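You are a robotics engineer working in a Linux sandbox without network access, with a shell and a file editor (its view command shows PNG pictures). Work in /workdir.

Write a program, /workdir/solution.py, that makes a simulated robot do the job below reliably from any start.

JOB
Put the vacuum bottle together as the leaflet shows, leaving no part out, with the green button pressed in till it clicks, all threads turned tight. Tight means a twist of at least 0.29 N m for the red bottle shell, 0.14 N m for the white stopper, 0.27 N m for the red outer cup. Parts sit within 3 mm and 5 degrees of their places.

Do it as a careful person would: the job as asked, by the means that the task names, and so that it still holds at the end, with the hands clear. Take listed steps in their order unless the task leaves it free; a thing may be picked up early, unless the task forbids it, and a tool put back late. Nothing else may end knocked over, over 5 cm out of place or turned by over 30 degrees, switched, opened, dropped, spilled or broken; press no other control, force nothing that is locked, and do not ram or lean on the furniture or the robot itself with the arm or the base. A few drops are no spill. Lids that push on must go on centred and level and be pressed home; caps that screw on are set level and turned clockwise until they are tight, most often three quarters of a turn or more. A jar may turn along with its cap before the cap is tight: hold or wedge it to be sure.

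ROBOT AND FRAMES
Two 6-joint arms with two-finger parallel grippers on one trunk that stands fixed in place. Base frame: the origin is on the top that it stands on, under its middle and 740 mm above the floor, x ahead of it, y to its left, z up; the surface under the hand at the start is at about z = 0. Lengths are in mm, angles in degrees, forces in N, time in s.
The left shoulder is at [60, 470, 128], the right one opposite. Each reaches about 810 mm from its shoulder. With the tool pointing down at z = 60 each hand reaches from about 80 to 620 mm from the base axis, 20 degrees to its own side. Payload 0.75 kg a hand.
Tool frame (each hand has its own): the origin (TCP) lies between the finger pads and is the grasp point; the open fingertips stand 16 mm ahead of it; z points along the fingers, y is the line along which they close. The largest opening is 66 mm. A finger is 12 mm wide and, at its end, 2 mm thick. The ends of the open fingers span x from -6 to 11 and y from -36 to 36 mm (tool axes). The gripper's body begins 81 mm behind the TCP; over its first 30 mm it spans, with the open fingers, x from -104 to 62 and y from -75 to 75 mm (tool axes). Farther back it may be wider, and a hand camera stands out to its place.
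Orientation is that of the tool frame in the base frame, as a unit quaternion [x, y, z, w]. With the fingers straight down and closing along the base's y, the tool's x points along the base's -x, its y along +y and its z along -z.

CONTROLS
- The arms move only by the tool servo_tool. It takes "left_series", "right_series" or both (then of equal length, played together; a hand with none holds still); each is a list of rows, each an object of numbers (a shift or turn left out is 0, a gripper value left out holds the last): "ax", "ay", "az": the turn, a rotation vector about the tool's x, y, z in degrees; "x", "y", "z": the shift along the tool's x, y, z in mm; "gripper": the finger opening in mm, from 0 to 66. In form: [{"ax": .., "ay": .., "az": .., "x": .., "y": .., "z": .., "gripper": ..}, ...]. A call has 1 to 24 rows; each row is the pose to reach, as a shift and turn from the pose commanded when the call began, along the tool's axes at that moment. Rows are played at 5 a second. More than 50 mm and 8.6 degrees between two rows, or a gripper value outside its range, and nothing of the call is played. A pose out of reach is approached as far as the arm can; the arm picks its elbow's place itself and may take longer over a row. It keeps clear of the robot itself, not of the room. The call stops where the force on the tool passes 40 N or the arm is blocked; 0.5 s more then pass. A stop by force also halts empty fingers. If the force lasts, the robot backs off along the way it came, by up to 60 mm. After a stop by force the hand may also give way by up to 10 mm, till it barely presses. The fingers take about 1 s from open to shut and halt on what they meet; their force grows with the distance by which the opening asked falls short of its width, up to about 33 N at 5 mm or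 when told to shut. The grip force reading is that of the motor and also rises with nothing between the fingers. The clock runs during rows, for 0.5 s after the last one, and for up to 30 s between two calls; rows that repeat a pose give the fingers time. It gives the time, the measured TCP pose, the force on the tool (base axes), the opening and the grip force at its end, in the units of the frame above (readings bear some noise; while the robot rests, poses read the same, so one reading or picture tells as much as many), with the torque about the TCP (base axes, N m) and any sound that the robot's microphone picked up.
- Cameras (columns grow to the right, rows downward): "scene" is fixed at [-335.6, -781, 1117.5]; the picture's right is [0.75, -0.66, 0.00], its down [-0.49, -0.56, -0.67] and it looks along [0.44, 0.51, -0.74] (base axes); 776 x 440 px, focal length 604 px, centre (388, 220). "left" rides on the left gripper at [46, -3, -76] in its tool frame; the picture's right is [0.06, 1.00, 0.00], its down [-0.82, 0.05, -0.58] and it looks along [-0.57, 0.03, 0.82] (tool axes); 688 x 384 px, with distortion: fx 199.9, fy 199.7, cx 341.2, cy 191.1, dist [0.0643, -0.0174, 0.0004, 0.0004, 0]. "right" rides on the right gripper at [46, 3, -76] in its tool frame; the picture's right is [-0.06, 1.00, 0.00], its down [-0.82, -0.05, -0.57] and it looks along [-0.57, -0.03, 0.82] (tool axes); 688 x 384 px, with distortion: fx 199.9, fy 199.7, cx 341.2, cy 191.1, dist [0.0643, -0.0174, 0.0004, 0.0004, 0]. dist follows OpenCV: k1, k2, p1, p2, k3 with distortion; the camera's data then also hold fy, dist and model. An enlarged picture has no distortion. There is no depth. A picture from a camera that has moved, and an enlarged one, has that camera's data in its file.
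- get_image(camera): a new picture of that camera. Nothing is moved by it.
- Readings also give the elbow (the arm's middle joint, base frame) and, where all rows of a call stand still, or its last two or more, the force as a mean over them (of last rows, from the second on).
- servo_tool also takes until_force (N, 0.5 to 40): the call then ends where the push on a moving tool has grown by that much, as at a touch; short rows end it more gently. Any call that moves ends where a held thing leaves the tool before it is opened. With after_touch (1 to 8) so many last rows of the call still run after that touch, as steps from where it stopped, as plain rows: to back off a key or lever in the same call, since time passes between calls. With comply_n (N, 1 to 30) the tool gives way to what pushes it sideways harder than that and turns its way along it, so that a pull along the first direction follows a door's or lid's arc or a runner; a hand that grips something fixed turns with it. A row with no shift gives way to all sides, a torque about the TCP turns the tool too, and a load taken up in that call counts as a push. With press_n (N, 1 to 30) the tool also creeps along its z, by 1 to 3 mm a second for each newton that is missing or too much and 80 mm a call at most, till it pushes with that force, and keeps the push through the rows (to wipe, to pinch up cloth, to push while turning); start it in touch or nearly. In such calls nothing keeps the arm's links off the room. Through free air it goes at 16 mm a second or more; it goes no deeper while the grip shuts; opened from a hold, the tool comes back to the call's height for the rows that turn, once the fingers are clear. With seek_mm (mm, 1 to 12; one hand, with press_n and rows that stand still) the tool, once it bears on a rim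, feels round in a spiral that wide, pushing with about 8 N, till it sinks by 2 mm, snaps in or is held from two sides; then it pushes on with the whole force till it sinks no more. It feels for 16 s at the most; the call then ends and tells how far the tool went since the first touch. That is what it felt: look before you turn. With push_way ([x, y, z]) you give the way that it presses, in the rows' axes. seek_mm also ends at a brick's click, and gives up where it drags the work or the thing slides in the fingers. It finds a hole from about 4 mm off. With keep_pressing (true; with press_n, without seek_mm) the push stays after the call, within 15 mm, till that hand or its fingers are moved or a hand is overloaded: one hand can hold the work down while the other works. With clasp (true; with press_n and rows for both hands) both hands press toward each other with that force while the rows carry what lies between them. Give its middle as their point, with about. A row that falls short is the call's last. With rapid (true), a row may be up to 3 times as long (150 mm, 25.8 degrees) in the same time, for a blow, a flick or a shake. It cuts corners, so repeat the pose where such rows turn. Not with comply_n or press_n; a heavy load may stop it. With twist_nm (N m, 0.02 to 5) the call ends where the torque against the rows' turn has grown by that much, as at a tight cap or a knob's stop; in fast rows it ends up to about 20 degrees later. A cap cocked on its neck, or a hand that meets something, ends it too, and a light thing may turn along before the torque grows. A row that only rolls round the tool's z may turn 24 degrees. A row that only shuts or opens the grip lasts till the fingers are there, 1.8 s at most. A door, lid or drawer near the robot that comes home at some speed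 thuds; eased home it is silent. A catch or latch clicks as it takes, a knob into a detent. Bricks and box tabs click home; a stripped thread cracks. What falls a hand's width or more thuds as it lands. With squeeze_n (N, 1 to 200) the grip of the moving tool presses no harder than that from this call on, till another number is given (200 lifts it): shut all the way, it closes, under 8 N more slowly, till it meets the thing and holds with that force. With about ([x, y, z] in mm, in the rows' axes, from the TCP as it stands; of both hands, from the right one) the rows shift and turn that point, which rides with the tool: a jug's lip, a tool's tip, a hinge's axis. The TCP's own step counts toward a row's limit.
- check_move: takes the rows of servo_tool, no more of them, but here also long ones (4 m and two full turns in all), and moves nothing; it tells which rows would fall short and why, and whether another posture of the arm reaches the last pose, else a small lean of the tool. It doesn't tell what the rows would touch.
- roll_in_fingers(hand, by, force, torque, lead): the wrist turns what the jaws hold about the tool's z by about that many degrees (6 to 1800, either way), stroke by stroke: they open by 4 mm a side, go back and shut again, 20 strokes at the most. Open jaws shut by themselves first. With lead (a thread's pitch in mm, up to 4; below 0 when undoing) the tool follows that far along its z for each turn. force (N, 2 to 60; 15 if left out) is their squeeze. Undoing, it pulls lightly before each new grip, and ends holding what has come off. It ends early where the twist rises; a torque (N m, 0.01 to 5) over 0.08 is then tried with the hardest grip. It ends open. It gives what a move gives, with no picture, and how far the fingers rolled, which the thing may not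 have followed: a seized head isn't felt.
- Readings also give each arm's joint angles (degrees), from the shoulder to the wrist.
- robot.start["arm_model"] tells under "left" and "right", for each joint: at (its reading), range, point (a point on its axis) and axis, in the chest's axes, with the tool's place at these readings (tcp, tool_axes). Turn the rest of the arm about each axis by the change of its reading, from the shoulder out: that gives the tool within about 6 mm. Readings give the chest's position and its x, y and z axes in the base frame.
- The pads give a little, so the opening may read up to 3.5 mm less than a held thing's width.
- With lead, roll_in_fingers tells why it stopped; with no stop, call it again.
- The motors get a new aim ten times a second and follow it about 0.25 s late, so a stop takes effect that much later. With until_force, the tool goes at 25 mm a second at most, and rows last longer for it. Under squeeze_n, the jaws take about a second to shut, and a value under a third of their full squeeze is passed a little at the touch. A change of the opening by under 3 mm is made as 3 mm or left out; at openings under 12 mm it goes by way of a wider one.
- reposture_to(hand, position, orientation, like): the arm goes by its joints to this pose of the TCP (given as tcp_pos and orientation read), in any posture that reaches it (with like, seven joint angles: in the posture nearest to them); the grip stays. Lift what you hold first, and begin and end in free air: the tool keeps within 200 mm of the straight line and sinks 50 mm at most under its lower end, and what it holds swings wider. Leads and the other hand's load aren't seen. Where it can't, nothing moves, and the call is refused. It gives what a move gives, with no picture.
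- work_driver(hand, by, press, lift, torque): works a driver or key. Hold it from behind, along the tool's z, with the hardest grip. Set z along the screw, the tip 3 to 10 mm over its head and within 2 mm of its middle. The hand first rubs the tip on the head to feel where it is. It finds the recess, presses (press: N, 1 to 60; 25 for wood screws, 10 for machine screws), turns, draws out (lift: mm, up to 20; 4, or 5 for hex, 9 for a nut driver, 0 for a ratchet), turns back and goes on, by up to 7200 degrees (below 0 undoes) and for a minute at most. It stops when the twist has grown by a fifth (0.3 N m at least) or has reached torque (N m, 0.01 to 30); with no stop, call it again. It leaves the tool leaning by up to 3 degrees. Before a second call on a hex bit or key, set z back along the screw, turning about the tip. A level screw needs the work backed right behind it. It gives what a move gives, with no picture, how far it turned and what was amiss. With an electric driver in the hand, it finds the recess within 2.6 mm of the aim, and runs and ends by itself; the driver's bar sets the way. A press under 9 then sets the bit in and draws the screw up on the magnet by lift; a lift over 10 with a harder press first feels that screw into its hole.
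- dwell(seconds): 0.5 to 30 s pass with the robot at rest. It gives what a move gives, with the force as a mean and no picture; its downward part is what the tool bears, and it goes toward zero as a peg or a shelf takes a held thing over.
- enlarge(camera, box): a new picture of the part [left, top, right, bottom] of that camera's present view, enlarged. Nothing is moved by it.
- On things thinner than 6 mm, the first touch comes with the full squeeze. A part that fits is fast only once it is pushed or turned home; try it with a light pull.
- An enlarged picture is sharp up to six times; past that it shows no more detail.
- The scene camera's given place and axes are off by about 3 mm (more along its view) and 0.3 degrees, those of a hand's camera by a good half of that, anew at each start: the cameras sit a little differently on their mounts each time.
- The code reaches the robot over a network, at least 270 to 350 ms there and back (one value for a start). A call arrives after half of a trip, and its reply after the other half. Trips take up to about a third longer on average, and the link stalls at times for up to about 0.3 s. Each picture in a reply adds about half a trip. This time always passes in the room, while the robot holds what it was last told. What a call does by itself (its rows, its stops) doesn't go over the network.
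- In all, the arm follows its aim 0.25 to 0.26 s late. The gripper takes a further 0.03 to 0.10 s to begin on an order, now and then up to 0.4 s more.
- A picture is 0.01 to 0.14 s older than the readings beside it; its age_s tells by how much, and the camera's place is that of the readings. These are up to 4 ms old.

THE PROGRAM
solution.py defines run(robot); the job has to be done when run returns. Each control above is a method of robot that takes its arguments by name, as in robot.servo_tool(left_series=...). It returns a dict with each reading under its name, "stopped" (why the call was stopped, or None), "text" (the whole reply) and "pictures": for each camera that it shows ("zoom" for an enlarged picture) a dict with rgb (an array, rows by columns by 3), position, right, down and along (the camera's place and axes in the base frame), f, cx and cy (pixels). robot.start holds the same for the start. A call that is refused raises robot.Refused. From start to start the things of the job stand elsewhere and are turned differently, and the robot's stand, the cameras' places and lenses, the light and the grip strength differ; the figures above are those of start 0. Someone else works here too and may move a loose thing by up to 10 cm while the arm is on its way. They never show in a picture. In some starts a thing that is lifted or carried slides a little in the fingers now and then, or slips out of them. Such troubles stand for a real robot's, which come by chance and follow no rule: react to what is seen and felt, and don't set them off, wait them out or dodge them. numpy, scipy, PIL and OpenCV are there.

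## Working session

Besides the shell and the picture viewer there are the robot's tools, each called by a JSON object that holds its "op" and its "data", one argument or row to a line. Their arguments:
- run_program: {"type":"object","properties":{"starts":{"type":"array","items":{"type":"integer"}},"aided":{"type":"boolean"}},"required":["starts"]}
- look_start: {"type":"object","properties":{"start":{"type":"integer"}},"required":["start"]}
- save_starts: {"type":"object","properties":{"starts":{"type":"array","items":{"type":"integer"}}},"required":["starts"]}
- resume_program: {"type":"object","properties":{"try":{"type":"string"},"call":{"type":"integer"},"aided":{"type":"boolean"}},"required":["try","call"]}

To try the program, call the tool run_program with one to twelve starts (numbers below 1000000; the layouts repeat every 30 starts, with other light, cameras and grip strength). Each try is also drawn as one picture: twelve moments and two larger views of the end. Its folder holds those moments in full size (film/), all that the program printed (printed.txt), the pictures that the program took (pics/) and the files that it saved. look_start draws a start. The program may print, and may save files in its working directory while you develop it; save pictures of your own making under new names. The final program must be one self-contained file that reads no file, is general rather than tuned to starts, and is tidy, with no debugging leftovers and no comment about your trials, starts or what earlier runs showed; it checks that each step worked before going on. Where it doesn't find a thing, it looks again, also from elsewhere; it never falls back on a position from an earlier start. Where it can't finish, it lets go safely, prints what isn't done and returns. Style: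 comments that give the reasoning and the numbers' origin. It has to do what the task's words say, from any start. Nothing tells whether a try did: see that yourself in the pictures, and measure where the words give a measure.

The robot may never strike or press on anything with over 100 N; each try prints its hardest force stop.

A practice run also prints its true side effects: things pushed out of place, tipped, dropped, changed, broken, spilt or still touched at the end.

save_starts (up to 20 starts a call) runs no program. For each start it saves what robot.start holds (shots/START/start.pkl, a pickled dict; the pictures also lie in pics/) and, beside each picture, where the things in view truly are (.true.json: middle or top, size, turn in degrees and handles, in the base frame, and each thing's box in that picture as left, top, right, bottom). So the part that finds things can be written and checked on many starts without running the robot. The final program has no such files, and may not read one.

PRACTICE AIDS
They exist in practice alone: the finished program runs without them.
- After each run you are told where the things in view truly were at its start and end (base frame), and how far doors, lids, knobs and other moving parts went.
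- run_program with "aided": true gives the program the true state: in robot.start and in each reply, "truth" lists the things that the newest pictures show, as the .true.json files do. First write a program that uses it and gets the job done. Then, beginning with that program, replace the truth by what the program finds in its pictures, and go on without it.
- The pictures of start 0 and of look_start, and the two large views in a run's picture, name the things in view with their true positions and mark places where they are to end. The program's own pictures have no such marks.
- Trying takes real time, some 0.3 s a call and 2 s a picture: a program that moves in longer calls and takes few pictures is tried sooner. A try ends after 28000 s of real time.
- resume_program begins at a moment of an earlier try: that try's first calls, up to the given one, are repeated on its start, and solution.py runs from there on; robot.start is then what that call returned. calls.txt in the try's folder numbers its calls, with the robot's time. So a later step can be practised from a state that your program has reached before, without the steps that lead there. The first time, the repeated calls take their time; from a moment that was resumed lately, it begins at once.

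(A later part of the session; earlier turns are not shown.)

```bash
cd /workdir && cat src/80_job.py
```

```text
# ---------------------------------------------------------------------------------------------
# Handling single parts.

class Hands:
    # Postures from which a hand's camera overlooks the table: (side, yaw, shoulder, elbow, pitch).
    LOOKOUTS = [('right', 30, -20, 90, 95), ('right', 0, -10, 80, 105), ('right', 60, -10, 80, 100),
                ('right', 25, -45, 115, 110), ('right', 75, -45, 115, 110), ('right', -15, -45, 115, 110),
                ('left', -40, -20, 90, 95), ('left', -10, -10, 80, 105), ('left', -65, -10, 80, 100),
                ('left', -35, -45, 115, 110), ('left', -80, -45, 115, 110)]

    def __init__(self, robot):
        self.belief = Belief(robot.start)
        self.arms = Arms(robot, self.belief)
        self.eyes = Eyes(self.arms, self.belief)
        self.planner = Planner(self.belief)
        self.parking = {}
        self.grips = dict(GRIPS)  # the grip in use for each part
        self.gripped = {}  # the opening at which each hand came to hold something

    def go(self, side, joints, opening=None):
        held = next((name for name in PARTS if self.belief.holder(name) == side), None)
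        opening = None if held else opening
        for room in (25, 12):
            stations = self.planner.route(side, joints, opening or self.belief.opening[side], held, room)
            if stations:
                return self.arms.travel(side, stations, 0.8 if held else 1, opening=opening)
        raise Setback('there is no free way')

    def park(self, *sides):
        for side in sides:
            if abs(self.belief.true_joints(side) - self.parking[side]).max() > 8 * DEG:
                self.go(side, self.parking[side], FULL_OPENING)

    def withdraw(self, side):
        """Draws open fingers away from what lies between them: backward, or sideways at the arm's full stretch."""
        hand, pieces = self.belief.locate(side), self.planner.obstacles(side) + self.planner.floor()
        options = []
        for way in ((0, 0, -BACK_OFF), (0, 0, -BACK_OFF / 2), (55, 0, -15), (-55, 0, -15), (55, 0, 0), (-55, 0, 0)):
            joints = joints_for(side, hand @ shift(way))
            if leeway(joints) > -2 * DEG:
                options.append((self.planner.gap(side, joints, self.belief.opening[side], pieces), way))
        for gap, way in options:
            if gap > min(8, max(options)[0] - 1):
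                return self.arms.line(side, hand @ shift(way))

    def go_and_see(self, spot, good_leans, fair_leans):
        """Has a hand point at a spot from 120 mm and look. Returns its side, if either can."""
        options = []
        for side, lean in itertools.product(SIDES, good_leans + fair_leans):
            base = turn(EY * (180 + lean) * DEG) @ shift(-120 * EZ)
            cost, hand = self.planner.best_station(side, 'foot', base, FULL_OPENING, shift(spot), 0)
            options.append((cost + 2 * (lean in fair_leans), side, hand))
        cost, side, hand = min(options, key=lambda option: option[0])
        log('GO AND SEE', cost, side)
        if hand is None:
            return None
        self.park(other(side))
        self.go(side, joints_for(side, shift(spot) @ hand), FULL_OPENING)
        self.eyes.look(side)
        return side

    def reach(self, name, side, grasp):
        """Brings the open fingers round a part, with a look from afar and two from close by."""
        belief, arms, eyes = self.belief, self.arms, self.eyes
        planned = belief.locate(name)

        def goal(back):
            if not belief.knows(name):
                raise Setback('it is no longer where it was')
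            pose = belief.locate(name)
            if (length(twist_between(planned, pose, PARTS[name].centre)[:3]) > 15
                    or angle_between(planned[:3, 2], pose[:3, 2]) > 15 * DEG):
                raise Setback('it lies otherwise than was thought')
            if name != 'ring':  # a round part's turn about its own axis means nothing
                pose = shift(pose[:3, 3] - planned[:3, 3]) @ swing(planned[:3, 2], pose[:3, 2], planned[:3, 3]) @ planned
            return pose @ grasp @ shift(-EZ * back)

        def confirm():
            if name not in eyes.look(side, np.r_[eyes.skin(name), carry(belief.locate(side), FINGERTIP[None])], 2):
                if not belief.knows(name) or belief.tint(eyes.view, name)[1] < 0.2:
                    belief.forget(name)

        self.park(other(side))
        self.go(side, joints_for(side, goal(BACK_OFF)), self.grips[name].opening)
        eyes.look(side)
        if eyes.missing():
            eyes.scan(side)
        goal(0)
        eyes.examine(side, name)
        near = min(BACK_OFF, max(0, 16 - carry(inverse(grasp), PARTS[name].skin)[:, 2].min()) + 6)
        arms.line(side, goal(near))
        confirm()
        arms.settle(side, goal(near), tolerance=1, slack=3)
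        arms.line(side, goal(0), 8)
        confirm()
        arms.settle(side, goal(0), tolerance=1, slack=1.2)
        if length(twist_between(belief.locate(side), goal(0), FINGERTIP)[:3]) > 4:
            belief.forget(name)
            raise Setback('the fingers did not get round it')

    def seize(self, name, side):
        grip = self.grips[name]
        self.gripped[side] = width = self.arms.grip(side, grip.shut)
        log('GRIP', name, width, self.arms.reply[side + '_finger_force'])
        if not grip.least < width < grip.width + 3:
            self.belief.forget(name)
            raise Setback('the fingers did not close on it')

    def loosen_grip(self, name, side):
        self.arms.follow(side, [self.belief.true_joints(side)], learn=False)  # takes the strain off the arm
        self.arms.grip(side, self.grips[name].width + 10)
        self.gripped.pop(side, None)

    def check_hold(self, name, side, points=None, magnify=2):
        """Looks how a part sits in the fingers; it may have slid, or slipped out."""
        belief = self.belief
        belief.loosen(name, spread(0.7, 1))
        seen = name in self.eyes.look(side, points, magnify)
        log('HOLD', name, seen, belief.opening[side], belief.tint(self.eyes.view, name))
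        if belief.opening[side] < self.gripped[side] - 1.8 and not seen or not seen and belief.tint(self.eyes.view, name)[1] < 0.1:
            belief.forget(name)
            raise Setback('it slipped out of the fingers')

    def pick(self, name, side, grasp, rise):
        belief = self.belief
        self.reach(name, side, grasp)
        self.seize(name, side)
        belief.attach(name, side)
        belief.loosen(name, spread(1.5, 2))
        self.arms.line(side, shift(EZ * rise) @ belief.locate(side), 8)
        self.check_hold(name, side, self.eyes.skin(name))

    def aligned(self, name, side, target):
        """The hand's pose, near its present one, that puts the held part on the target's axis."""
        hand, part = self.belief.locate(side), self.belief.locate(name)
        if name == 'ring':
            return target @ inverse(part) @ hand
        return shift(target[:3, 3] - part[:3, 3]) @ swing(part[:3, 2], target[:3, 2], part[:3, 3]) @ hand

    def hover(self, name, side, target):
        """Lines the held part up with a target, which is a function because each look may correct it."""
        belief = self.belief
        for round_number in range(4):
            goal, point = self.aligned(name, side, target()), belief.relative(name, side)[:3, 3]
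            miss = twist_between(belief.locate(side), goal, point)
            log('MISS', miss[:3], miss[3:] / DEG, 'sd', np.sqrt(np.diag(belief.doubt(name, 'foot')))[:3])
            self.arms.settle(side, goal, point, slack=2.5)
            if round_number and length(miss[:2]) < 1:
                break
            self.check_hold(name, side, self.eyes.skin(name, *belief.stack()[-2:]), 3)

    def sink(self, name, side, target, height, force=0, stride=8):
        """Lowers the held part along the vertical of a target, in strides so that no great force
        builds up, until it is at a height over it or bears on something. Returns its height."""
        def level():
            return self.belief.locate(name)[2, 3] - target[2, 3]

        push = 0
        while True:
            before = level()
            goal = max(height, before - stride)
            path = self.arms.straight(side, self.aligned(name, side, shift(EZ * goal) @ target), 4)
            if self.arms.follow(side, path + path[-1:] * 2, np.r_[np.zeros(len(path)), push / 2, push], learn=False):
                raise Setback('the hand was stopped')
            log('SINK', name, 'to', float(goal), 'F', push, 'got', self.belief.locate(name)[:3, 3] - target[:3, 3])
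            if level() < height + 1.2:
                return level()
            if before - level() < max(0.4 * (before - goal), 0.7):
                if push >= force:
                    return level()
                push = min(force, push + 4)

    def let_go(self, name, side, parent):
        belief = self.belief
        self.loosen_grip(name, side)
        belief.attach(name, parent)
        belief.loosen(name, spread(1.5, 2))
        if parent:
            belief.loosen(parent, spread((2, 2, 0), 0))
        self.withdraw(side)

    def set_down(self, name, side, place, grasp):
        self.park(other(side))
        self.go(side, joints_for(side, shift(EZ * 40) @ place @ grasp))
        self.check_hold(name, side)
        self.arms.line(side, self.aligned(name, side, shift(EZ * 12) @ place), 8)
        self.check_hold(name, side)
        self.arms.settle(side, self.aligned(name, side, shift(EZ * 8) @ place), slack=2.5)
        self.sink(name, side, place, -3, 2, 5)
        self.let_go(name, side, None)
        self.eyes.look(side)

    def bear_down(self, side, pose, most, home):
        """Pushes the hand straight down from a pose, harder whenever it sticks, until it bears with the most
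        force or something clicks. Returns how far it sank; home is how far it is meant to."""
        arms, force, sunk = self.arms, 4, pose[2, 3] - self.belief.locate(side)[2, 3]
        while True:
            goal = shift(-EZ * (sunk + np.clip(home - sunk, 0, 3))) @ pose
            stopped = arms.follow(side, [joints_for(side, goal)] * 2, force, learn=False)
            before, sunk = sunk, pose[2, 3] - self.belief.locate(side)[2, 3]
            log('PUSH', force, 'sunk', sunk, 'off', (self.belief.locate(side) - pose)[:2, 3], 'F', arms.reply[side + '_force'], arms.sounds[-1])
            if stopped or 'snap' in arms.sounds[-1] or sunk > home + 6 or force >= most and sunk - before < 0.7:
                return sunk
            if sunk - before < 1.5:
                force = min(most, force + 5)


# ---------------------------------------------------------------------------------------------
# The job.

class Fit:
    """How a part goes on, in heights over its seat: where it has to thread into a narrow place, where the
    fingers let go of it, and whether it then bears on the stack or is still free."""

    def __init__(self, gates, release=0, bears=True):
        self.gates, self.release, self.bears = gates, release, bears


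# The threads are 6 mm long. The gasket sticks on the neck's tip. The bumper has to be let go where the
# finger inside it comes near the shell's shoulder, and slides on from there.
FITS = {
    'cushion': Fit([12]), 'liner': Fit([14]), 'gasket': Fit([21.6], 17.6), 'shell': Fit([155, 12], 6),
    'bumper': Fit([172], 110, False), 'ring': Fit([37, 25], 2, False), 'strainer': Fit([34]), 'stopper': Fit([18], 6),
    'button': Fit([5], 2, False), 'inner cup': Fit([39, 30]), 'outer cup': Fit([61, 17], 6),
}
# The twist that the job asks for in N m, and the push in N that keeps the foot from turning along.
THREADS = {'shell': (0.29, 10), 'stopper': (0.14, 6), 'outer cup': (0.27, 6)}
# How the other parts are pressed: the opening, the offset from the axis and the most force in N. Gasket and button
# are push fits; the fingers slide down on either side of the liner's neck. The rest is only pressed if it sticks.
PRESSES = {'cushion': (50, 0, 12), 'liner': (27, 0, 8), 'gasket': (35.5, 0, 24), 'bumper': (0, 46.5, 20),
           'ring': (54, 0, 10), 'strainer': (22, 0, 10), 'button': (6, 0, 26), 'inner cup': (24, 0, 10)}


class Job(Hands):
    TRIES = 8  # for each part

    def __init__(self, robot):
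        super().__init__(robot)
        self.done = ['foot']
        self.handled = {}  # what has been in the fingers, and so may have landed on the stack: since which call
        self.efforts = dict.fromkeys(PARTS, 0)  # how often each part was made fast

    def seat(self, name):
        """Where a part belongs; the ring's eye points to the right, as in the leaflet's top view."""
        base = {'liner': 'cushion', 'gasket': 'liner'}.get(name, 'foot')
        if not self.belief.knows(base):
            raise Setback('the bottle is no longer where it was')
        return shift(carry(self.belief.locate(base), EZ * (PARTS[name].seat - PARTS[base].seat))) @ turn(-EZ * 92 * DEG)

    def misfit(self, name):
        """How far a part is off its seat: sideways, upward and by tilt."""
        pose, seat = self.belief.locate(name), self.seat(name)
        offset = carry(pose, PARTS[name].centre) - carry(seat, PARTS[name].centre)
        return length(offset[:2]), offset[2], angle_between(pose[:3, 2], EZ)

    def entry(self, name):
        """How far above its seat a part is well clear of the stack."""
        return max(PARTS[n].seat + PARTS[n].height for n in self.done) - PARTS[name].seat + 20

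    def on_seat(self, name):
        """Whether a part lies where the fingers are meant to leave it, or lower."""
        if self.belief.bodies[name].parent != 'foot':
            return False
        sideways, height, tilt = self.misfit(name)
        log('ON SEAT?', name, sideways, height, tilt / DEG)
        return sideways < 5 and height < FITS[name].release + 4.5 and tilt < (15 if name == 'gasket' else 7) * DEG

    # ----- finding

    def begin(self):
        if not self.eyes.find_board():
            for side in SIDES:
                self.arms.travel(side, [np.r_[0, FOLDED[0][:2], 0, FOLDED[0][2], 0] * DEG])
            if not self.eyes.find_board():
                raise Setback('the board was not found')
        self.parking = {side: self.planner.aside(side) for side in SIDES}
        log('PARKING', [q / DEG for q in self.parking.values()])

    def find_all(self, name):
        """Brings the belief up to date before a part is fetched; what the scene camera misses, the hands look for."""
        belief, eyes = self.belief, self.eyes

        def scan_stack(camera):
            if name in eyes.missing() and belief.knows('foot') and name in self.handled:
                eyes.seek_on_stack(camera, name, self.entry(name) - 20)

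        if belief.holder(name):  # the bottle was moved, and mostly it still shows from where the hand is
            eyes.scan(belief.holder(name))
            eyes.survey()
            if not eyes.missing():
                return
< truncated lines 292-382 >
...rn self.stop_over(name)
        log('HOVER', name, cost, release)
        self.park(other(side))
        self.go(side, joints_for(side, shift(EZ * self.entry(name)) @ self.seat(name) @ grasp))
        belief.loosen(name, spread(1, 1.5))
        belief.loosen('foot', spread((2, 2, 0), 0))
        self.check_hold(name, side)
        for gate in fit.gates:
            self.thread_in(name, side, gate, max(gate - 8, release))
        self.sink(name, side, self.seat(name), release - 3 * fit.bears, 8 * fit.bears)
        belief.loosen('foot', spread((1, 1, 0), 0))
        self.check_hold(name, side, self.eyes.skin(name), 3)
        log('DOWN?', name, np.array(self.misfit(name)) / [1, 1, DEG])
        if (np.array(self.misfit(name)) > (4, release + 4.5, 10 * DEG)).any():
            raise Setback('it does not go down to its seat')
        self.let_go(name, side, 'foot')
        if name == 'bumper':  # it slides on out of this hand's sight
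            belief.forget(name)
        self.inspect(name, side, fit.release)

    def thread_in(self, name, side, gate, below):
        """Lowers the held part past a narrow place; where it catches, it is lifted and tried again a little aside.
        The tightest places leave 1 mm of play, so two rings of six tries cover an error of 4 mm."""
        if self.misfit(name)[1] > gate + 50:
            self.sink(name, side, self.seat(name), gate + 15, stride=20)
        for offset in np.r_[np.zeros((2, 3)), 1.7 * round_about(6), 3 * round_about(6, 30 * DEG)]:
            def target(height=gate + 5):
                return shift(offset + EZ * height) @ self.seat(name)

            log('PECK', name, gate, offset)
            self.eyes.look('scene', self.eyes.skin(name, *self.done))
            self.hover(name, side, target)
            if self.sink(name, side, target(0), below, 4) < below + 3.5:
                return
            self.arms.line(side, shift(EZ * 8) @ self.belief.locate(side), 4)
            self.belief.loosen(name, spread(1.5, 2))
            self.belief.loosen('foot', spread((1.5, 1.5, 0), 0))
        raise Setback('it catches on the rim')

    def inspect(self, name, side, height=0):
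        """Looks whether a part is on the stack at some height over its seat, first with the hand that left it."""
        belief, seen = self.belief, []
        for camera in (side, 'scene'):
            if belief.knows(name):
                seen += self.eyes.look(camera, self.eyes.skin(name, *self.done), 6 if camera == 'scene' else 2)
            self.park(side)
        if name not in seen:
            belief.forget(name)
        if not belief.knows(name) or (np.array(self.misfit(name)) > (2.5, height + 2.5, 4 * DEG)).any():
            self.view_from_aside(name)
        if not belief.knows(name):
            raise Setback('it is not seen on the bottle')

    def view_from_aside(self, name):
        """Heights show badly from above, so in doubt a hand looks at the stack from 200 mm, some 30 degrees up."""
        belief = self.belief
        side = self.go_and_see(carry(self.seat(name), EZ * (PARTS[name].height + 20)), (-45, 75), (-30, 60))
        if side and belief.knows(name):
            belief.loosen(name, spread(1.5, 2))
            if name not in self.eyes.look(side, self.eyes.skin(name, *self.done), 3):
                belief.forget(name)
        if side and not belief.knows(name) and belief.knows('foot'):
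            self.eyes.seek_on_stack(side, name, self.entry(name) - 20)

    # ----- making it fast

    def press(self, name):
        """Pushes a part down with the fingertips."""
        belief, arms, height = self.belief, self.arms, self.misfit(name)[1]
        (opening, offset, most), part = PRESSES[name], PARTS[name]

        def base(lean):
            return pressing_pose((offset * np.sign(lean), 0, part.height), lean * DEG)

        best = (np.inf,)
        for lean, side in itertools.product(leans(range(0, 76, 15)), SIDES):
            cost = (lean / 20) ** 2
            if cost < best[0]:
                more, grasp = self.planner.best_station(side, name, base(lean), opening, self.seat(name), height + 30)
                if cost + more < best[0]:
                    best = (cost + more, side, grasp, lean)
        log('PRESS', name, best[0], best[1:2], best[3:])
        if len(best) == 1:
            raise Setback('no hand can press it')
        side, grasp, lean = best[1:]

        def above(gap):  # its highest spot
            if not belief.knows(name):
                raise Setback('it is no longer where it was')
            gap += part.radius * np.sin(self.misfit(name)[2])
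            return shift(belief.centre(name) - carry(self.seat(name), part.centre) + EZ * gap) @ self.seat(name) @ grasp

        self.park(other(side))
        self.go(side, joints_for(side, above(30)), opening)
        self.eyes.look(side)
        arms.line(side, above(6), 6)
        if name == 'gasket':  # it tips under leaning fingertips, and is best levelled by a finger on its high side
            grasp = grasp @ inverse(base(lean)) @ base(0)
            arms.line(side, above(6), 6)
            self.eyes.look(side, self.eyes.skin(name), 3)
            closing, slope = above(6)[:2, 1], belief.locate(name)[:2, 2]
            if length(slope) > 4 * DEG:
                turns = np.arctan2(*slope[::-1]) - np.arctan2(*closing[::-1]) + np.pi * np.arange(-2, 3)
                grasp = turn(EZ * min(turns, key=lambda angle: abs(belief.true_joints(side)[5] - angle))) @ grasp
                arms.line(side, above(6), 6)
        self.eyes.look(side, self.eyes.skin(name), 3)
        arms.settle(side, above(4), slack=2.5)
        start = above(0)
        height = (start - self.seat(name) @ grasp)[2, 3]
        arms.line(side, start, 3, learn=False)
        sunk = self.bear_down(side, start, most, height)
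        arms.follow(side, [belief.true_joints(side)], learn=False)
        arms.grip(side, opening + 12)  # fingers that slid off a ring would lift it, and all that it sticks to
        arms.line(side, shift(EZ * 15) @ start, 6)
        belief.put(name, shift(EZ * (part.seat + max(0, height - sunk))), spread((1, 1, 3), 3), 'foot')
        self.withdraw(side)
        self.inspect(name, side)

    def screw(self, name):
        """Turns a part that sits on its thread clockwise, stroke by stroke, until it is tight."""
        belief, arms, grip = self.belief, self.arms, GRIPS[name]
        side = min(SIDES, key=lambda side: length(belief.centre('foot') - SHOULDER[side]))
        belief.assume(name, 'foot', self.upright(name, self.misfit(name)[1]), spread((0.7, 0.7, 50), (0.7, 0.7, 50)))
        # Near its full stretch the arm can stand over the bottle, but has to come in leaning.
        stations = self.planner.stations(name, grip, belief.locate(name), 0)
        lean = min(leans((0, 15, 30)), key=lambda lean: stations(side, lean, False)[0] + (lean / 20) ** 2)
        cost, grasp = stations(side, lean, False)
        log('SCREW', name, side, lean, cost)
        if grasp is None:
            raise Setback('no hand can get at it')
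        self.reach(name, side, grasp)
        grasp = grasp @ inverse(grip.pose(lean * DEG)) @ grip.pose(0)
        arms.line(side, belief.locate(name) @ grasp, 5)
        twists = [0]
        for _ in range(5):  # the threads take two turns, which is a little over two strokes
            self.wind_back(name, side)
            self.seize(name, side)
            tight = self.stroke(name, side, twists)
            self.loosen_grip(name, side)
            if tight:
                break
        self.withdraw(side)
        self.inspect(name, side)
        if not tight:
            raise Setback('it did not get tight')

    def upright(self, name, height):
        """A part's pose on the foot's axis at a height over its seat, turned about that axis as it is."""
        pose = self.belief.relative(name, 'foot')
        return shift(EZ * (PARTS[name].seat + height)) @ swing(pose[:3, 2], EZ) @ shift(-pose[:3, 3]) @ pose

    def wind_back(self, name, side):
        """Turns the open fingers round a part to the start of the wrist's range, and centres them by a look."""
        belief, base = self.belief, GRIPS[name].pose(0)

        def hand(spin):
            pose = shift(belief.locate(name)[:3, 3]) @ base
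            return turn(EZ * (joints_for(side, pose)[5] - spin), belief.locate(name)[:3, 3]) @ pose

        spins = np.linspace(belief.true_joints(side)[5], -160 * DEG, 41)[1:]
        if self.arms.follow(side, [joints_for(side, hand(spin)) for spin in spins]):
            raise Setback('the hand was stopped')
        belief.loosen('foot', spread((1.5, 1.5, 0), 0))
        self.eyes.look(side, self.eyes.skin(name), 2)
        if not belief.knows(name):
            raise Setback('it is no longer where it was')
        self.arms.settle(side, hand(spins[-1]), PAD, slack=1.5)

    def stroke(self, name, side, twists):
        """One clockwise stroke, with the twists read on the way added to a list. Returns whether it got tight.

        The wrist's own friction adds up to 0.05 N m to the reading and a free thread reads up to 0.10.
        Half as much again as is asked will do; so will a few steps safely over it, where the grip slips first.
        """
        belief, (asked, push) = self.belief, THREADS[name]
        start, axis, turned = belief.locate(side), belief.locate(name)[:3, 3], 0
        tight = False
        while turned < 320 and not tight:
            step = min(6 if twists[-1] > 0.15 else 20, 320 - turned)
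            lowered = shift(EZ * (belief.locate(side)[2, 3] - start[2, 3] - 0.2))
            path = [joints_for(side, lowered @ turn(-EZ * (turned + step * share) * DEG, axis) @ start)
                    for share in (0.25, 0.5, 0.75, 1)]
            if self.arms.follow(side, path, push, learn=False):
                raise Setback('the hand was stopped')
            turned += step
            twists.append(self.arms.twist(side))
            log('TURN', turned, 'M', twists[-1], 'dz', belief.locate(side)[2, 3] - start[2, 3], 'w', belief.opening[side], self.arms.sounds[-1].replace('None', ''))
            tight = twists[-1] > 1.5 * asked + 0.05 or sum(twist > asked + 0.08 for twist in twists) > 5
        height = 0 if tight else max(0, self.misfit(name)[1] - 3 * turned / 360)
        belief.put(name, self.upright(name, height), spread((0.4, 0.4, 2.5), 0.4), 'foot')
        return tight

    def clicked(self):
        return any('snap' in sound for sound in self.arms.sounds[self.handled['button']:])

    def make_fast(self, name):
        """Screws or presses a part home, and checks by eye that it is."""
        def home(limit):  # once it is down and level, the stack leaves it no room sideways
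            _, height, tilt = self.misfit(name)
            return height < limit and tilt < 5 * DEG

        self.efforts[name] += 1
        if name in THREADS:
            self.screw(name)
        elif not home(2.5) or name == 'button' and not self.clicked():
            self.press(name)
        if name == 'button' and not self.clicked():
            raise Setback('it did not click')
        log('SEATED?', name, np.array(self.misfit(name)) / [1, 1, DEG])
        # Heights are seen to within 2 mm only, which is allowed for once a part has twice refused to go lower.
        if not home(3 if self.efforts[name] < 3 else 5):
            self.belief.forget(name)
            raise Setback('it is not home')
        play = {'cushion': 0.6, 'liner': 0.8, 'gasket': 1, 'bumper': 0.8, 'ring': 1.2, 'strainer': 1, 'inner cup': 1.2}
        self.belief.assume(name, 'foot', self.upright(name, 0),
                           spread((play.get(name, 0.3),) * 2 + (0.5,), (0.5, 0.5, 50)))

    # ----- the whole

    def advance(self, name):
        """Takes a part from wherever it is to its place."""
        belief = self.belief
        if not belief.knows('foot'):
            self.find_all(name)
        if not belief.holder(name) and not self.on_seat(name):
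            self.find_all(name)
            if not self.on_seat(name) and not self.fetch(name):
                return self.stop_over(name)
        if belief.holder(name):
            self.put_on(name)
        if self.on_seat(name):
            self.make_fast(name)
            self.done.append(name)

    def recover(self, name):
        """Gets the hands out of whatever went wrong; a part that is still held is lifted clear of the stack."""
        belief, arms = self.belief, self.arms
        for side in SIDES:
            try:
                if side in arms.adrift:
                    arms.anchor(side)
                if belief.holder(name) == side:
                    self.check_hold(name, side)
                    sideways, height, _ = self.misfit(name)
                    if sideways < 20 and height < self.entry(name):
                        arms.line(side, shift(EZ * (self.entry(name) - height)) @ belief.locate(side), 8)
                    continue
            except Setback:
                if belief.holder(name) == side:
                    continue
            try:
                if side in self.gripped:
                    self.loosen_grip(name, side)
                if abs(belief.true_joints(side) - self.parking[side]).max() > 8 * DEG:
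                    self.withdraw(side)
                    self.park(side)
            except Setback:
                pass  # the next try plans a new way from here

    def assemble(self):
        tries = dict.fromkeys(PARTS, 0)
        while len(self.done) < len(PARTS):
            name = list(PARTS)[len(self.done)]
            tries[name] += 1
            if tries[name] > self.TRIES:
                break
            log('STEP', name, tries[name], checkpoint(self, name.split()[0] + str(tries[name])))
            try:
                self.advance(name)
            except Setback as setback:
                log('SETBACK', name, setback)
                print(f'{name}: {setback}')
                self.recover(name)
            # A part that was knocked off again has to be put back, and so has all that came after it.
            self.done = list(itertools.takewhile(self.belief.stack().__contains__, self.done))

    def leave(self):
        """Sets down what may still be held, if need be right under the hand, and takes the hands away."""
        belief = self.belief
        for name in filter(belief.holder, PARTS):
            try:
                self.stop_over(name)
            except Setback:
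                side = belief.holder(name)
                if side:
                    self.sink(name, side, belief.locate(name), -400, 3)
                    self.let_go(name, side, None)
        self.park(*SIDES)


def run(robot):
    job = Job(robot)
    try:
        job.begin()
        job.assemble()
        job.leave()
    except Setback as setback:
        print(setback)
    left = list(PARTS)[len(job.done):]
    print('Not done: ' + ', '.join(left) if left else 'The bottle is put together.')
```

```bash
cd /workdir && sed -n 280,385p src/80_job.py
```

```text
        """Brings the belief up to date before a part is fetched; what the scene camera misses, the hands look for."""
        belief, eyes = self.belief, self.eyes

        def scan_stack(camera):
            if name in eyes.missing() and belief.knows('foot') and name in self.handled:
                eyes.seek_on_stack(camera, name, self.entry(name) - 20)

        if belief.holder(name):  # the bottle was moved, and mostly it still shows from where the hand is
            eyes.scan(belief.holder(name))
            eyes.survey()
            if not eyes.missing():
                return
        self.park(*SIDES)
        scan_stack('scene')
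        eyes.survey()
        for side, yaw, shoulder, elbow, pitch in self.LOOKOUTS:
            if not eyes.missing():
                break
            log('LOOKOUT', side, yaw, eyes.missing())
            with contextlib.suppress(Setback):  # another lookout may do
                self.park(other(side))
                self.go(side, np.array([yaw, shoulder, elbow, 0, pitch, 0]) * DEG, FULL_OPENING)
                eyes.scan(side)
                scan_stack(side)
        # A lying part is approached along its axis, and from there its ends are hard to tell apart.
        if belief.knows(name) and not belief.holder(name) and abs(belief.locate(name)[2, 2]) < 0.5:
            side = self.go_and_see(belief.centre(name) + 20 * EZ, (-15, 0), (-30, 15, 30))
            if side and belief.knows(name):
                eyes.examine(side, name)
            if side and eyes.missing():
                eyes.scan(side)
        if not (belief.knows(name) and belief.knows('foot')):
            raise Setback('it was not found')

    # ----- bringing a part to its seat

    def seat_stations(self, name):
        release = FITS[name].release
        return self.planner.stations(name, GRIPS[name], shift(EZ * release) @ self.seat(name),
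                                     self.entry(name) - release, letting_go=True)

    def best_stopover(self, name, arrival):
        """The place on the board from which a part is best taken on; arrival(place) is (cost, ...) of getting there."""
        planner, seat, best = self.planner, self.seat_stations(name), (np.inf, None, None)
        for lying, places in enumerate(planner.resting_places(name)):
            for place in places:
                way = arrival(place)
                if way[0] < best[0]:
                    onward = planner.cheapest(GRIPS[name], planner.stations(name, GRIPS[name], place, 40), seat)[0]
                    cost = way[0] + min(onward, 25 + 10 * lying)  # a further stopover may still help
                    if cost < best[0]:
                        best = (cost, place, way)
            if best[0] < 20:
                break
        return best

    def fetch(self, name):
        """Picks a part up, for its seat if one grasp will do for both ends. Returns whether it does."""
        if name in REVERSIBLE and self.belief.locate(name)[2, 2] < 0:
            self.belief.bodies[name].pose = self.belief.bodies[name].pose @ turn(EX * np.pi, PARTS[name].centre)
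        planner, (sideways, height, tilt) = self.planner, self.misfit(name)
        grip = self.grips[name] = ACROSS_GASKET if name == 'gasket' and tilt > 18 * DEG else GRIPS[name]
        rise = max(40, self.entry(name) - height) if sideways < 20 else 40
        take, inverted = planner.stations(name, grip, self.belief.locate(name), rise), tilt > 130 * DEG
        cost, side, grasp = np.inf, None, None
        if grip is GRIPS[name]:
            cost, side, grasp = planner.cheapest(grip, take, self.seat_stations(name), inverted)
        log('PLAN', name, cost, side)
        direct = cost < 16
        if not direct:
            total, _, way = self.best_stopover(name, lambda place: planner.cheapest(
                grip, take, planner.stations(name, grip, place, 40, letting_go=True), inverted))
            log('STOPOVER', total, way and way[:2])
            direct = cost < total + 4
            if not direct and way is None:
                raise Setback('no hand can get at it')
            side, grasp = (side, grasp) if direct else way[1:]
        self.handled[name] = len(self.arms.sounds)
        self.pick(name, side, grasp, rise)
        return direct

    def stop_over(self, name):
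        """Sets the held part down where another grasp, or the other hand, can take it."""
        side = self.belief.holder(name)
        base = inverse(self.belief.relative(name, side))
        cost, place, way = self.best_stopover(
            name, lambda place: self.planner.best_station(side, name, base, self.grips[name].width + 6, place, 40))
        log('SET DOWN', cost, place is not None and place[:3, 2:].T)
        if way is None:
            raise Setback('there is no place to set it down')
        self.set_down(name, side, place, way[1])

    def put_on(self, name):
        """Takes the held part to its seat and lets it go there."""
        belief, fit, side = self.belief, FITS[name], self.belief.holder(name)
        base = inverse(belief.relative(name, side))
        for release in fit.release + np.array([0, 1.5, 3]):  # a deep grip has to let go a little earlier
            cost, grasp = self.planner.best_station(side, name, base, GRIPS[name].width + 6,
                                                    shift(EZ * release) @ self.seat(name), self.entry(name) - release)
            if grasp is not None and self.grips[name] is GRIPS[name]:
                break
        else:
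            return self.stop_over(name)
        log('HOVER', name, cost, release)
        self.park(other(side))
        self.go(side, joints_for(side, shift(EZ * self.entry(name)) @ self.seat(name) @ grasp))
```

```bash
cd /workdir && cat src/65_plan.py
```

```text
# ---------------------------------------------------------------------------------------------
# Choosing grasps and ways.

class Grip:
    """Where the fingers close on a part: the width there, and the band of heights they may use.

    They close on the part's axis, or on an upright line at some offset from it.
    """

    def __init__(self, width, low, high, offset=(0, 0), dent=0, most_lean=90):
        self.width, self.low, self.high, self.offset, self.most_lean = width, low, high, offset, most_lean
        self.opening = min(FULL_OPENING, width + (10 if 10 < width < 20 else 16))
        self.shut = width - (dent or 9)  # rubber is only dented, all else gets the full squeeze
        self.least = max(1, width - 5 - 0.6 * dent)  # the opening reads no less with the part in the fingers

    def pose(self, lean, reverse=False):
        """The hand in the part's frame, leaning about its closing line, as far down as the band allows."""
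        # The more the fingers cross the axis, the farther they reach past it, where they are wider.
        depth = 3 + np.clip(self.width / 2 - 5, 0, 8) * np.sin(lean) ** 2
        hand = turn(EY * (np.pi + lean)) @ turn(EZ * np.pi * reverse) @ shift((-PAD[0], 0, depth - FINGERTIP[2]))
        corners = np.array([(x + flare * back, 0, 16 - back) for x, flare in ((-1, -0.36), (8.1, 0.2))
                            for back in (0, depth)])
        heights = carry(hand, corners)[:, 2]
        if abs(lean) < 100 * DEG:
            height = min(self.low - heights.min(), self.high - 1)
        else:  # from the underside of a part that stands on its head
            height = max(self.high - 1.5 - heights.max(), self.low - 1)
        return shift((*self.offset, height)) @ hand


GRIPS = {
    'cushion': Grip(58, 14, 24, dent=5),
    'liner': Grip(32.8, 129.5, 143),
    'gasket': Grip(4.1, 5, 11, (0, 19), most_lean=30),
    'shell': Grip(49.8, 141, 160),
    'bumper': Grip(4, 20, 30, (0, 46), most_lean=60),
    'ring': Grip(34, 1.5, 7, (44, 0)),
    'strainer': Grip(32, 35.5, 43),
    'stopper': Grip(40, 6, 27),
    'button': Grip(18, 6.5, 13),
    'inner cup': Grip(48, 16, 42),
    'outer cup': Grip(59, 24, 62),
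}
# The gasket only stays round if it is taken by its wall; where it does not lie flat, it is first taken across.
ACROSS_GASKET = Grip(42, 3, 11, dent=8)
ALL_ROUND = np.arange(0, 360, 15) * DEG
FOLDED = [(-35, 120, 85), (-50, 125, 90), (-10, 100, 85)]  # shoulder, elbow, pitch: the fingers pass over all parts
BACK_OFF = 45  # the hand waits this far back from a grasp
GROUND = [(Shape(box((-900, 900), (-1200, 1200), (-50, 0)), step=900), np.eye(4))]


def leans(sizes):
    return list(dict.fromkeys(sign * size for size in sizes for sign in (1, -1)))


def pressing_pose(point, lean):
    """The hand in a part's frame with the lowest spot of its fingertips on a point."""
    return shift(point) @ turn(EY * (np.pi + lean)) @ shift(4.5 * np.sign(lean) * EX - FINGERTIP)


def strain(joints):
    """How awkward a posture is: a stretched elbow or wrist makes small moves coarse."""
    if leeway(joints) < 0:
        return np.inf
    return (3 * max(0, 1 - (joints[2] - LOWEST[2]) / (35 * DEG)) ** 2
            + 3 * max(0, 1 - leeway(joints) / (15 * DEG)) ** 2 + 0.2 * joints[3] ** 2 + 0.1 * joints[5] ** 2)


class Planner:
    def __init__(self, belief):
        self.belief = belief
        self.random = np.random.default_rng(0)

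    def obstacles(self, side, without=(), with_other_arm=True):
        """All but the table and the board."""
        board = self.belief.locate('board')
        hem = shift(-25 * EY)  # the fingers may brush the cloth's edge
        pieces = [(LEAFLET, board), (WALL, board), (CLOTH, board @ hem), (MAST, np.eye(4))]
        pieces += self.belief.body_pieces(['board', *without])
        pieces += self.belief.robot_pieces(other(side))[:None if with_other_arm else 1]
        return pieces

    def floor(self):
        return GROUND + [(BOARD, self.belief.locate('board'))]

    def gap(self, side, joints, opening, pieces, load=None):
        """The least distance of an arm, and of the points it carries, from the pieces and its own pedestal."""
        arm = arm_pieces(side, joints, opening)
        points = skin_of(arm[1:])
        if load is not None:
            points = np.r_[points, carry(arm[2][1], load)]
        return min(clearance(np.r_[skin_of(arm[:1]), points], pieces),
                   clearance(points, [(PEDESTAL, shift(SHOULDER[side]))]))

    def station_cost(self, side, poses, opening, name, part_pose):
        """The cost of a hand's standing at a part (the first pose) and coming by the other poses."""
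        postures = [joints_for(side, pose) for pose in poses]
        hand = hand_pieces(poses[0], opening)
        if (clearance(skin_of(hand[1:]), self.floor()) < 0.3 or clearance(skin_of(hand[:1]), self.floor()) < 8
                or clearance(skin_of(hand[:1]), [(PARTS[name], part_pose)]) < 5):
            return np.inf
        on_stack = self.belief.stack()
        placing = length(part_pose[:2, 3] - self.belief.locate('foot')[:2, 3]) < 5
        pieces = self.obstacles(side, [name] + (on_stack if placing else []), False)
        gap = min(self.gap(side, joints, opening, pieces) for joints in postures)
        if placing:
            stack = [(PARTS[n], self.belief.locate(n)) for n in on_stack if n != name]
            if clearance(skin_of(hand[1:]), stack) < 0.3:
                return np.inf
            gap = min(gap, clearance(skin_of(hand[:1]), stack))
        # A part that lies on its side rolls off the table at the lightest touch.
        rolling = [(PARTS[n], self.belief.locate(n)) for n in PARTS
                   if n != name and self.belief.knows(n) and abs(self.belief.locate(n)[2, 2]) < 0.5]
        spare = min(self.gap(side, joints, opening, rolling) for joints in postures) if rolling else 70
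        return np.inf if gap < 2 else 30 / gap + 150 / spare - 2.5

    def best_station(self, side, name, base, opening, part_pose, rise):
        """The cheapest way to turn a grasp about the axis of a part that is at part_pose and is
        lifted or lowered by rise: (cost, hand in the part's frame)."""
        options = []
        for azimuth in [0] if name == 'ring' else ALL_ROUND:
            grasp = turn(EZ * azimuth) @ base
            pose = part_pose @ grasp
            poses = [pose, pose @ shift(-EZ * BACK_OFF), shift(EZ * rise) @ pose]
            postures = np.array([joints_for(side, p) for p in poses])
            if np.ptp(postures, axis=0).max() < 70 * DEG:
                # A closing line that is not level would put one finger under the part.
                options.append((max(map(strain, postures)) + 20 * pose[2, 1] ** 2, grasp, poses))
        best = (np.inf, None)
        for cost, grasp, poses in sorted(options, key=lambda option: option[0]):
            if cost >= best[0]:
                break
            cost += self.station_cost(side, poses, opening, name, part_pose)
            if cost < best[0]:
                best = (cost, grasp)
        return best

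    def stations(self, name, grip, pose, rise, letting_go=False):
        """best_station() as a function of the way to take a part: (side, lean, reverse)."""
        opening = grip.width + 6 if letting_go else grip.opening
        return functools.cache(lambda side, lean, reverse: self.best_station(
            side, name, grip.pose(lean * DEG, reverse), opening, pose, rise))

    @staticmethod
    def cheapest(grip, take, put, inverted=False):
        """The best way to take a part at one of two stations and put it at the other: (cost, side, grasp)."""
        best = (np.inf, None, None)
        sizes = (135, 120) if inverted else range(0, grip.most_lean + 1, 15)
        for lean, side, reverse in itertools.product(leans(sizes), SIDES, {False, any(grip.offset)}):
            cost = 0 if inverted else (lean / 30) ** 2
            for station in (take, put):
                if cost < best[0]:
                    cost += station(side, lean, reverse)[0]
            if cost < best[0]:
                best = (cost, side, take(side, lean, reverse)[1])
        return best

    def resting_places(self, name):
        """Free places on the board to set a part down and take it anew: upright first, then lying."""
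        board, part = self.belief.locate('board'), PARTS[name]
        others = self.belief.body_pieces(['board', name]) + [(NESTS, board)]
        spots = carry(board, floor_grid((-140, -360), (100, 361), 40).reshape(-1, 3) + EZ * BOARD_TOP)
        room = np.array([clearance(spot + np.outer([5, 40], EZ), others) - part.radius for spot in spots]).clip(None, 45)
        wanted = (self.belief.centre(name) + 2 * self.belief.centre('foot')) / 3
        chosen = []
        for spot in spots[np.argsort(length(spots - wanted) - 5 * room)]:
            if len(chosen) < 6 and all(length(spot - taken) > 75 for taken in chosen):
                chosen.append(spot)
        for group in rests(name)[:2]:
            places = [shift(spot) @ pose for spot in chosen for pose in group[::2]]
            yield [place for place in places if clearance(carry(place, part.skin), others) > 12]

    def aside(self, side):
        """The resting posture in which an arm hides the least of the board from the scene camera."""
        into = inverse(self.belief.locate('scene camera'))
        spots = carry(into @ self.belief.locate('board'), floor_grid((-220, -450), (200, 451), 30).reshape(-1, 3))
        pieces, options = self.obstacles(side, with_other_arm=False), []
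        for yaw, (shoulder, elbow, pitch) in itertools.product(
                (-5, 10, 25) if side == 'left' else (-30, -55, -80, -105, -130), FOLDED):
            joints = np.array([yaw, shoulder, elbow, 0, pitch, 0]) * DEG
            arm = [(shape, into @ pose) for shape, pose in arm_pieces(side, joints, FULL_OPENING)]
            if self.gap(side, joints, FULL_OPENING, pieces) > 35 and clearance(np.zeros((1, 3)), arm) > 60:
                options.append((1 - unhidden(spots, arm).mean() + 0.03 * abs(joints[0]), joints))
        return min(options, key=lambda option: option[0])[1]

    def route(self, side, goal, opening, held, room):
        """Stations in joint space that lead to the goal with some room to spare, or None."""
        start = self.belief.true_joints(side)
        pieces = self.obstacles(side, [held]) + self.floor()
        load = carry(self.belief.relative(held, side), PARTS[held].skin[::3]) if held else None
        ends = [(carry(tool_pose(side, joints), FINGERTIP), self.gap(side, joints, opening, pieces, load))
                for joints in (start, goal)]
        levers = np.array([550, 550, 450, 250, 300, 110])  # how far each joint moves the hand at the most
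        tightest, known = min(0, leeway(start), leeway(goal)) - DEG, {}

        def free(a, b):
            key = (a.tobytes(), b.tobytes())
            if key not in known:
                steps = np.linspace(a, b, int(abs(b - a) @ levers / 35) + 3)[1:]
                known[key] = all(map(roomy, self.random.permutation(steps)))
            return known[key]

        def roomy(joints):  # near the ends, a little less room than they have will do
            tip = carry(tool_pose(side, joints), FINGERTIP)
            needed = min([room] + [min(gap - 1.5, 0.7 * gap) + 0.08 * length(tip - end) for end, gap in ends])
            return leeway(joints) > tightest and self.gap(side, joints, opening, pieces, load) > needed

        def lifted(joints):
            radius, height = wrist_place(joints)
            return [joints] + [with_wrist_at(joints, r, level) for level in (200, 290, 370, 440) if level > height + 20
                               for r in {radius, np.clip(radius, 220, 300)}]

        # A missing part may stand anywhere, so then the ways that pass 60 mm over its height come first.
        missing = [part.height for name, part in PARTS.items() if not self.belief.knows(name)]
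        safe = 150 + max(missing, default=-np.inf) + (PARTS[held].height if held else 0)

        def cost(stations):
            too_low = any(wrist_place(joints)[1] < safe for joints in stations[1:-1])
            return abs(np.diff(stations, axis=0)).sum(0) @ levers + 2000 * too_low

        tries = sorted(([start, a, b, goal] for a in lifted(start) for b in lifted(goal)), key=cost)
        for i in self.random.integers(len(tries), size=80):
            middle = (start + goal) / 2 + self.random.normal(size=6) * 25 * DEG
            middle = with_wrist_at(middle, *self.random.uniform((130, 250), (420, 440)))
            tries.append(tries[i][:2] + [middle] + tries[i][2:])
        for stations in tries:
            legs = [(a, b) for a, b in zip(stations, stations[1:]) if length(a - b) > 1e-6]
            if all(free(a, b) for a, b in legs):
                return [b for _, b in legs] or [goal]
        return None
```

```bash
cd /workdir && cat src/70_eyes.py
```

```text
# ---------------------------------------------------------------------------------------------
# Looking.

class Eyes:
    NUDGED = spread((8, 8, 1), (2, 2, 12))
    SLID = spread(5, (6, 18, 6))  # in the fingers a part turns mostly about their closing line

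    def __init__(self, arms, belief):
        self.arms, self.belief = arms, belief
        self.lenses = {camera: View(camera + ' camera', picture)
                       for camera, picture in arms.robot.start['pictures'].items()}
        self.leads = {}  # by how much each part's way of resting has beaten another
        for lens in self.lenses.values():
            lens.gain = white_balance(belief, lens)

    def picture(self, camera, points=None, magnify=6):
        """A picture without distortion that frames some points of the room, or the whole view."""
        lens = self.lenses[camera]
        middle, half = lens.size / 2, lens.size / 2
        if points is not None:
            pixels = np.clip(self.pixels(camera, points), 0, lens.size)
            half = half * np.clip(((np.ptp(pixels, axis=0) * 1.1 + 14) / lens.size).max(), 1 / magnify, 1)
            middle = np.clip((pixels.min(0) + pixels.max(0)) / 2, half, lens.size - half)
        frame = np.round(np.r_[middle - half, middle + half]).astype(int).tolist()
        picture = self.arms.call('enlarge', camera=camera, box=frame)['pictures']['zoom']
        if camera in SIDES:
            self.belief.read_camera(camera, picture)
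        return View(lens.camera, picture, lens.gain)

    def pixels(self, camera, points):
        lens = self.lenses[camera]
        return lens.project(carry(inverse(self.belief.locate(lens.camera)), points))

    def close_up(self, camera, spot, reach):
        return self.picture(camera, spot + reach * np.r_[np.eye(3), -np.eye(3)])

    def skin(self, *names):
        return skin_of([(PARTS[name], self.belief.locate(name)) for name in names])

    def missing(self):
        return [name for name in PARTS if not self.belief.bodies[name].known]

    def find_board(self):
        """The board is the landmark by which all cameras are set right."""
        belief, view = self.belief, self.picture('scene')
        belief.put('board', shift(board_place(view, belief.locate(view.camera))), spread((8, 8, 0.3), (0.05, 0.05, 1)))
        if not self.fit(view, 'board'):
            belief.forget('board')
        return belief.knows('board')

    def fit(self, view, name, strictness=0):
        """Takes in the fit of a body if it is good; the liner's and the shell's edges show less well."""
        match = self.belief.match(view, name)
        good = (match.quality > (0.42 if name in ('liner', 'shell') else 0.5) + 0.1 * strictness
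                and match.share > 0.12 + 0.2 * strictness and match.surprise < 6)
        if good:
            self.belief.accept(view, name, match)
        return good

    def refit(self, view, name, mover):
        """Tries a fit again on the chance that the mover was nudged, or slid in the fingers."""
        belief, before = self.belief, self.belief.covariance.copy()
        belief.loosen(mover, self.SLID if belief.holder(mover) else self.NUDGED)
        if self.fit(view, name, 1):
            return True
        belief.covariance = before
        return False

    def orient(self, view, side, margin):
        """Sets a hand's camera right by the whole scene at once, since single edges are easily mistaken while
        its aim is in doubt. A fit has to be better by a margin than what is believed. Returns whether one was."""
        belief, before, options = self.belief, self.belief.covariance, []
        for share in (0, 0.3, 0.5, 0.75, 1):
            belief.covariance = before.copy()
            belief.distrust(side, share)
            options.append((belief.match_scene(view), belief.covariance))
        match, covariance = max(options, key=lambda option: option[0].quality)
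        better = match.quality >= max(0.5, options[0][0].quality + margin)
        log('ORIENT', side, better, np.array([option[0].quality for option in options]))
        belief.covariance = covariance if better else before
        if better:  # it counts for little, as the things in it are fitted one by one afterward
            belief.fuse('board', view.camera, match.pose, match.information / 10, match.gradient / 10)
        return better

    def update(self, view, again=False):
        """Fits all that should show in a view, and forgets what is gone. Returns the names of what was seen."""
        belief, hands = self.belief, [side for side in SIDES if view.camera == side + ' camera']
        if hands and not self.steady(view):
            again = self.orient(view, hands[0], 0)
        sizes = {}  # in pixels
        for name in filter(belief.knows, PARTS):
            centre = carry(inverse(belief.locate(view.camera)), belief.centre(name))
            size = view.focal * PARTS[name].reach / length(centre)
            if view.contains(view.project(centre), -size):
                sizes[name] = size
        # What stands still sets the camera right first.
        names = sorted(sizes, key=lambda name: (belief.holder(name) is not None, -sizes[name]))
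        seen = [name for name in hands + ['board'] + names if self.fit(view, name)]
        for name in names:
            if name in seen or not belief.knows(name):
                continue
            share, tint = belief.tint(view, name)
            stack = belief.stack()
            mover = 'foot' if name in stack and not set(stack) & set(seen) else name
            if share > 0.3 and belief.bodies[mover].parent != 'foot' and self.refit(view, name, mover):
                seen.append(name)
            elif share > 0.5 and sizes[name] > 6 and not belief.holder(name):
                if hands and not again and sizes[name] > 20:  # the camera's own aim may be what is wrong
                    again = True
                    if self.orient(view, hands[0], 0.07):
                        return self.update(view, again)
                if tint < -0.3 and self.steady(view):
                    log('GONE', name, mover, share, tint)
                    belief.forget(mover)
        return seen

    def look(self, camera, points=None, magnify=6):
        self.view = self.picture(camera, points, magnify)
        return self.update(self.view)

    def steady(self, view):
        """Whether the camera's own aim is known well enough to tell where things are."""
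        return np.trace(self.belief.doubt(view.camera, 'board')[3:, 3:]) < (1.2 * DEG) ** 2

    def adopt(self, view, sighting, lead=0):
        log('FOUND', sighting.name, view.camera, sighting.score, sighting.merit)
        self.belief.put(sighting.name, sighting.guess, sighting.doubt)
        self.belief.accept(view, sighting.name, sighting.match)
        self.leads[sighting.name] = lead

    def search(self, view, names):
        """Looks for some of the missing parts; each find masks its pixels for the next round."""
        found = []
        while self.steady(view) and set(names) & set(self.missing()):
            sightings = Search(self.belief, view).best([name for name in self.missing() if name in names])
            for sighting in sightings:
                if sighting.name not in found:
                    self.adopt(view, sighting)
                    found.append(sighting.name)
            if not sightings:
                break
        return found

    def examine(self, camera, name):
        """Tries all the ways in which a loose part may rest against a close-up. Returns whether it was seen."""
        belief, centre = self.belief, self.belief.centre(name)
        if not self.lenses[camera].contains(self.pixels(camera, centre)):
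            return False
        view = self.close_up(camera, centre, PARTS[name].reach + 12)
        seen = name in self.update(view)
        if not belief.knows(name):
            return bool(self.search(view, [name]))
        if belief.bodies[name].parent is None and name != 'foot' and self.steady(view):
            search = Search(belief, view, [name])
            present = Sighting(search, name, belief.locate(name), spread(2, 3))
            for rival in search.on_table(name)[:1]:
                change = twist_between(belief.locate(name), rival.pose, PARTS[name].centre)
                differs = length(change[:3]) > 8 or angle_between(rival.pose[:3, 2], belief.locate(name)[:3, 2]) > 20 * DEG
                lead = rival.merit - max(present.merit, 0)  # where two views disagree, the clearer one holds
                if not seen or differs and lead > self.leads.get(name, 0):
                    self.adopt(view, rival, lead * seen)
                    return True
            if not seen and present.match.share > 0.8 and present.match.quality < 0.45:
                log('GONE after close-up', name, present.match.quality)
                belief.forget(name)
        return seen

    def scan(self, camera, points=None):
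        """Brings the belief up to date in a view, and closes in on each patch that might be a missing part."""
        view = self.picture(camera, points)
        self.update(view)
        for name in self.search(view, PARTS):
            if self.belief.knows(name):
                self.examine(camera, name)
        for name in self.missing() if self.steady(view) else ():
            for spot in itertools.islice(Search(self.belief, view).patches(name, PARTS[name].height / 2, 0.15), 2):
                if name in self.missing():
                    close = self.close_up(camera, spot, 1.3 * PARTS[name].reach + 25)
                    self.update(close)
                    self.search(close, [name])

    def survey(self):
        """Scans the table with the scene camera, in three overlapping tiles."""
        for middle in (0, -300, 300):
            corners = np.array(list(itertools.product((-260, 220), (middle - 190, middle + 190), [30])))
            self.scan('scene', carry(self.belief.locate('board'), corners))

    def seek_on_stack(self, camera, name, highest):
        """Looks whether a part that left the fingers came to rest on the stack, up to some height over its seat."""
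        belief, part = self.belief, PARTS[name]
        middle = carry(belief.locate('foot'), EZ * (part.seat + (highest + part.height) / 2))
        view = self.close_up(camera, middle, part.reach + highest / 2 + 15)
        self.update(view)
        if not belief.knows('foot'):
            return
        # Guided by the stack it sits true; askew, or cocked on the top, it has to fit clearly better to be believed.
        tight, loose = spread((0.7, 0.7, 5), (1.5, 1.5, 10)), spread((4, 4, 5), (9, 9, 10))
        guesses = [(shift(EZ * height), doubt, bonus) for height in np.arange(0, highest + 5, 10)
                   for doubt, bonus in ((tight, 0.08), (loose, 0))]
        guesses += [(shift(EZ * (highest - 3)) @ turn(axis * 28 * DEG, part.centre), loose, -0.03)
                    for axis in round_about(6)]
        best = (0,)
        for (pose, doubt, bonus), heading in itertools.product(guesses, ALL_ROUND[::2] if name == 'ring' else [0]):
            pose = shift(EZ * part.seat) @ pose @ turn(EZ * heading)
            belief.put(name, pose, doubt, 'foot')
            match = belief.match(view, name)
            if match.quality > 0.5 and match.share > 0.25:
                tint = belief.tint(view, name, match.pose)[1]
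                height = (belief.relative(view.camera, 'foot') @ match.pose)[2, 3] - part.seat
                score = match.quality + 0.4 * tint + bonus
                if tint > 0.25 and height > -4 and score > best[0]:
                    best = (score, pose, doubt)
        log('ON STACK?', name, best[0])
        if best[0]:
            belief.put(name, *best[1:], 'foot')
        if not (best[0] and self.fit(view, name)):
            belief.forget(name)
```

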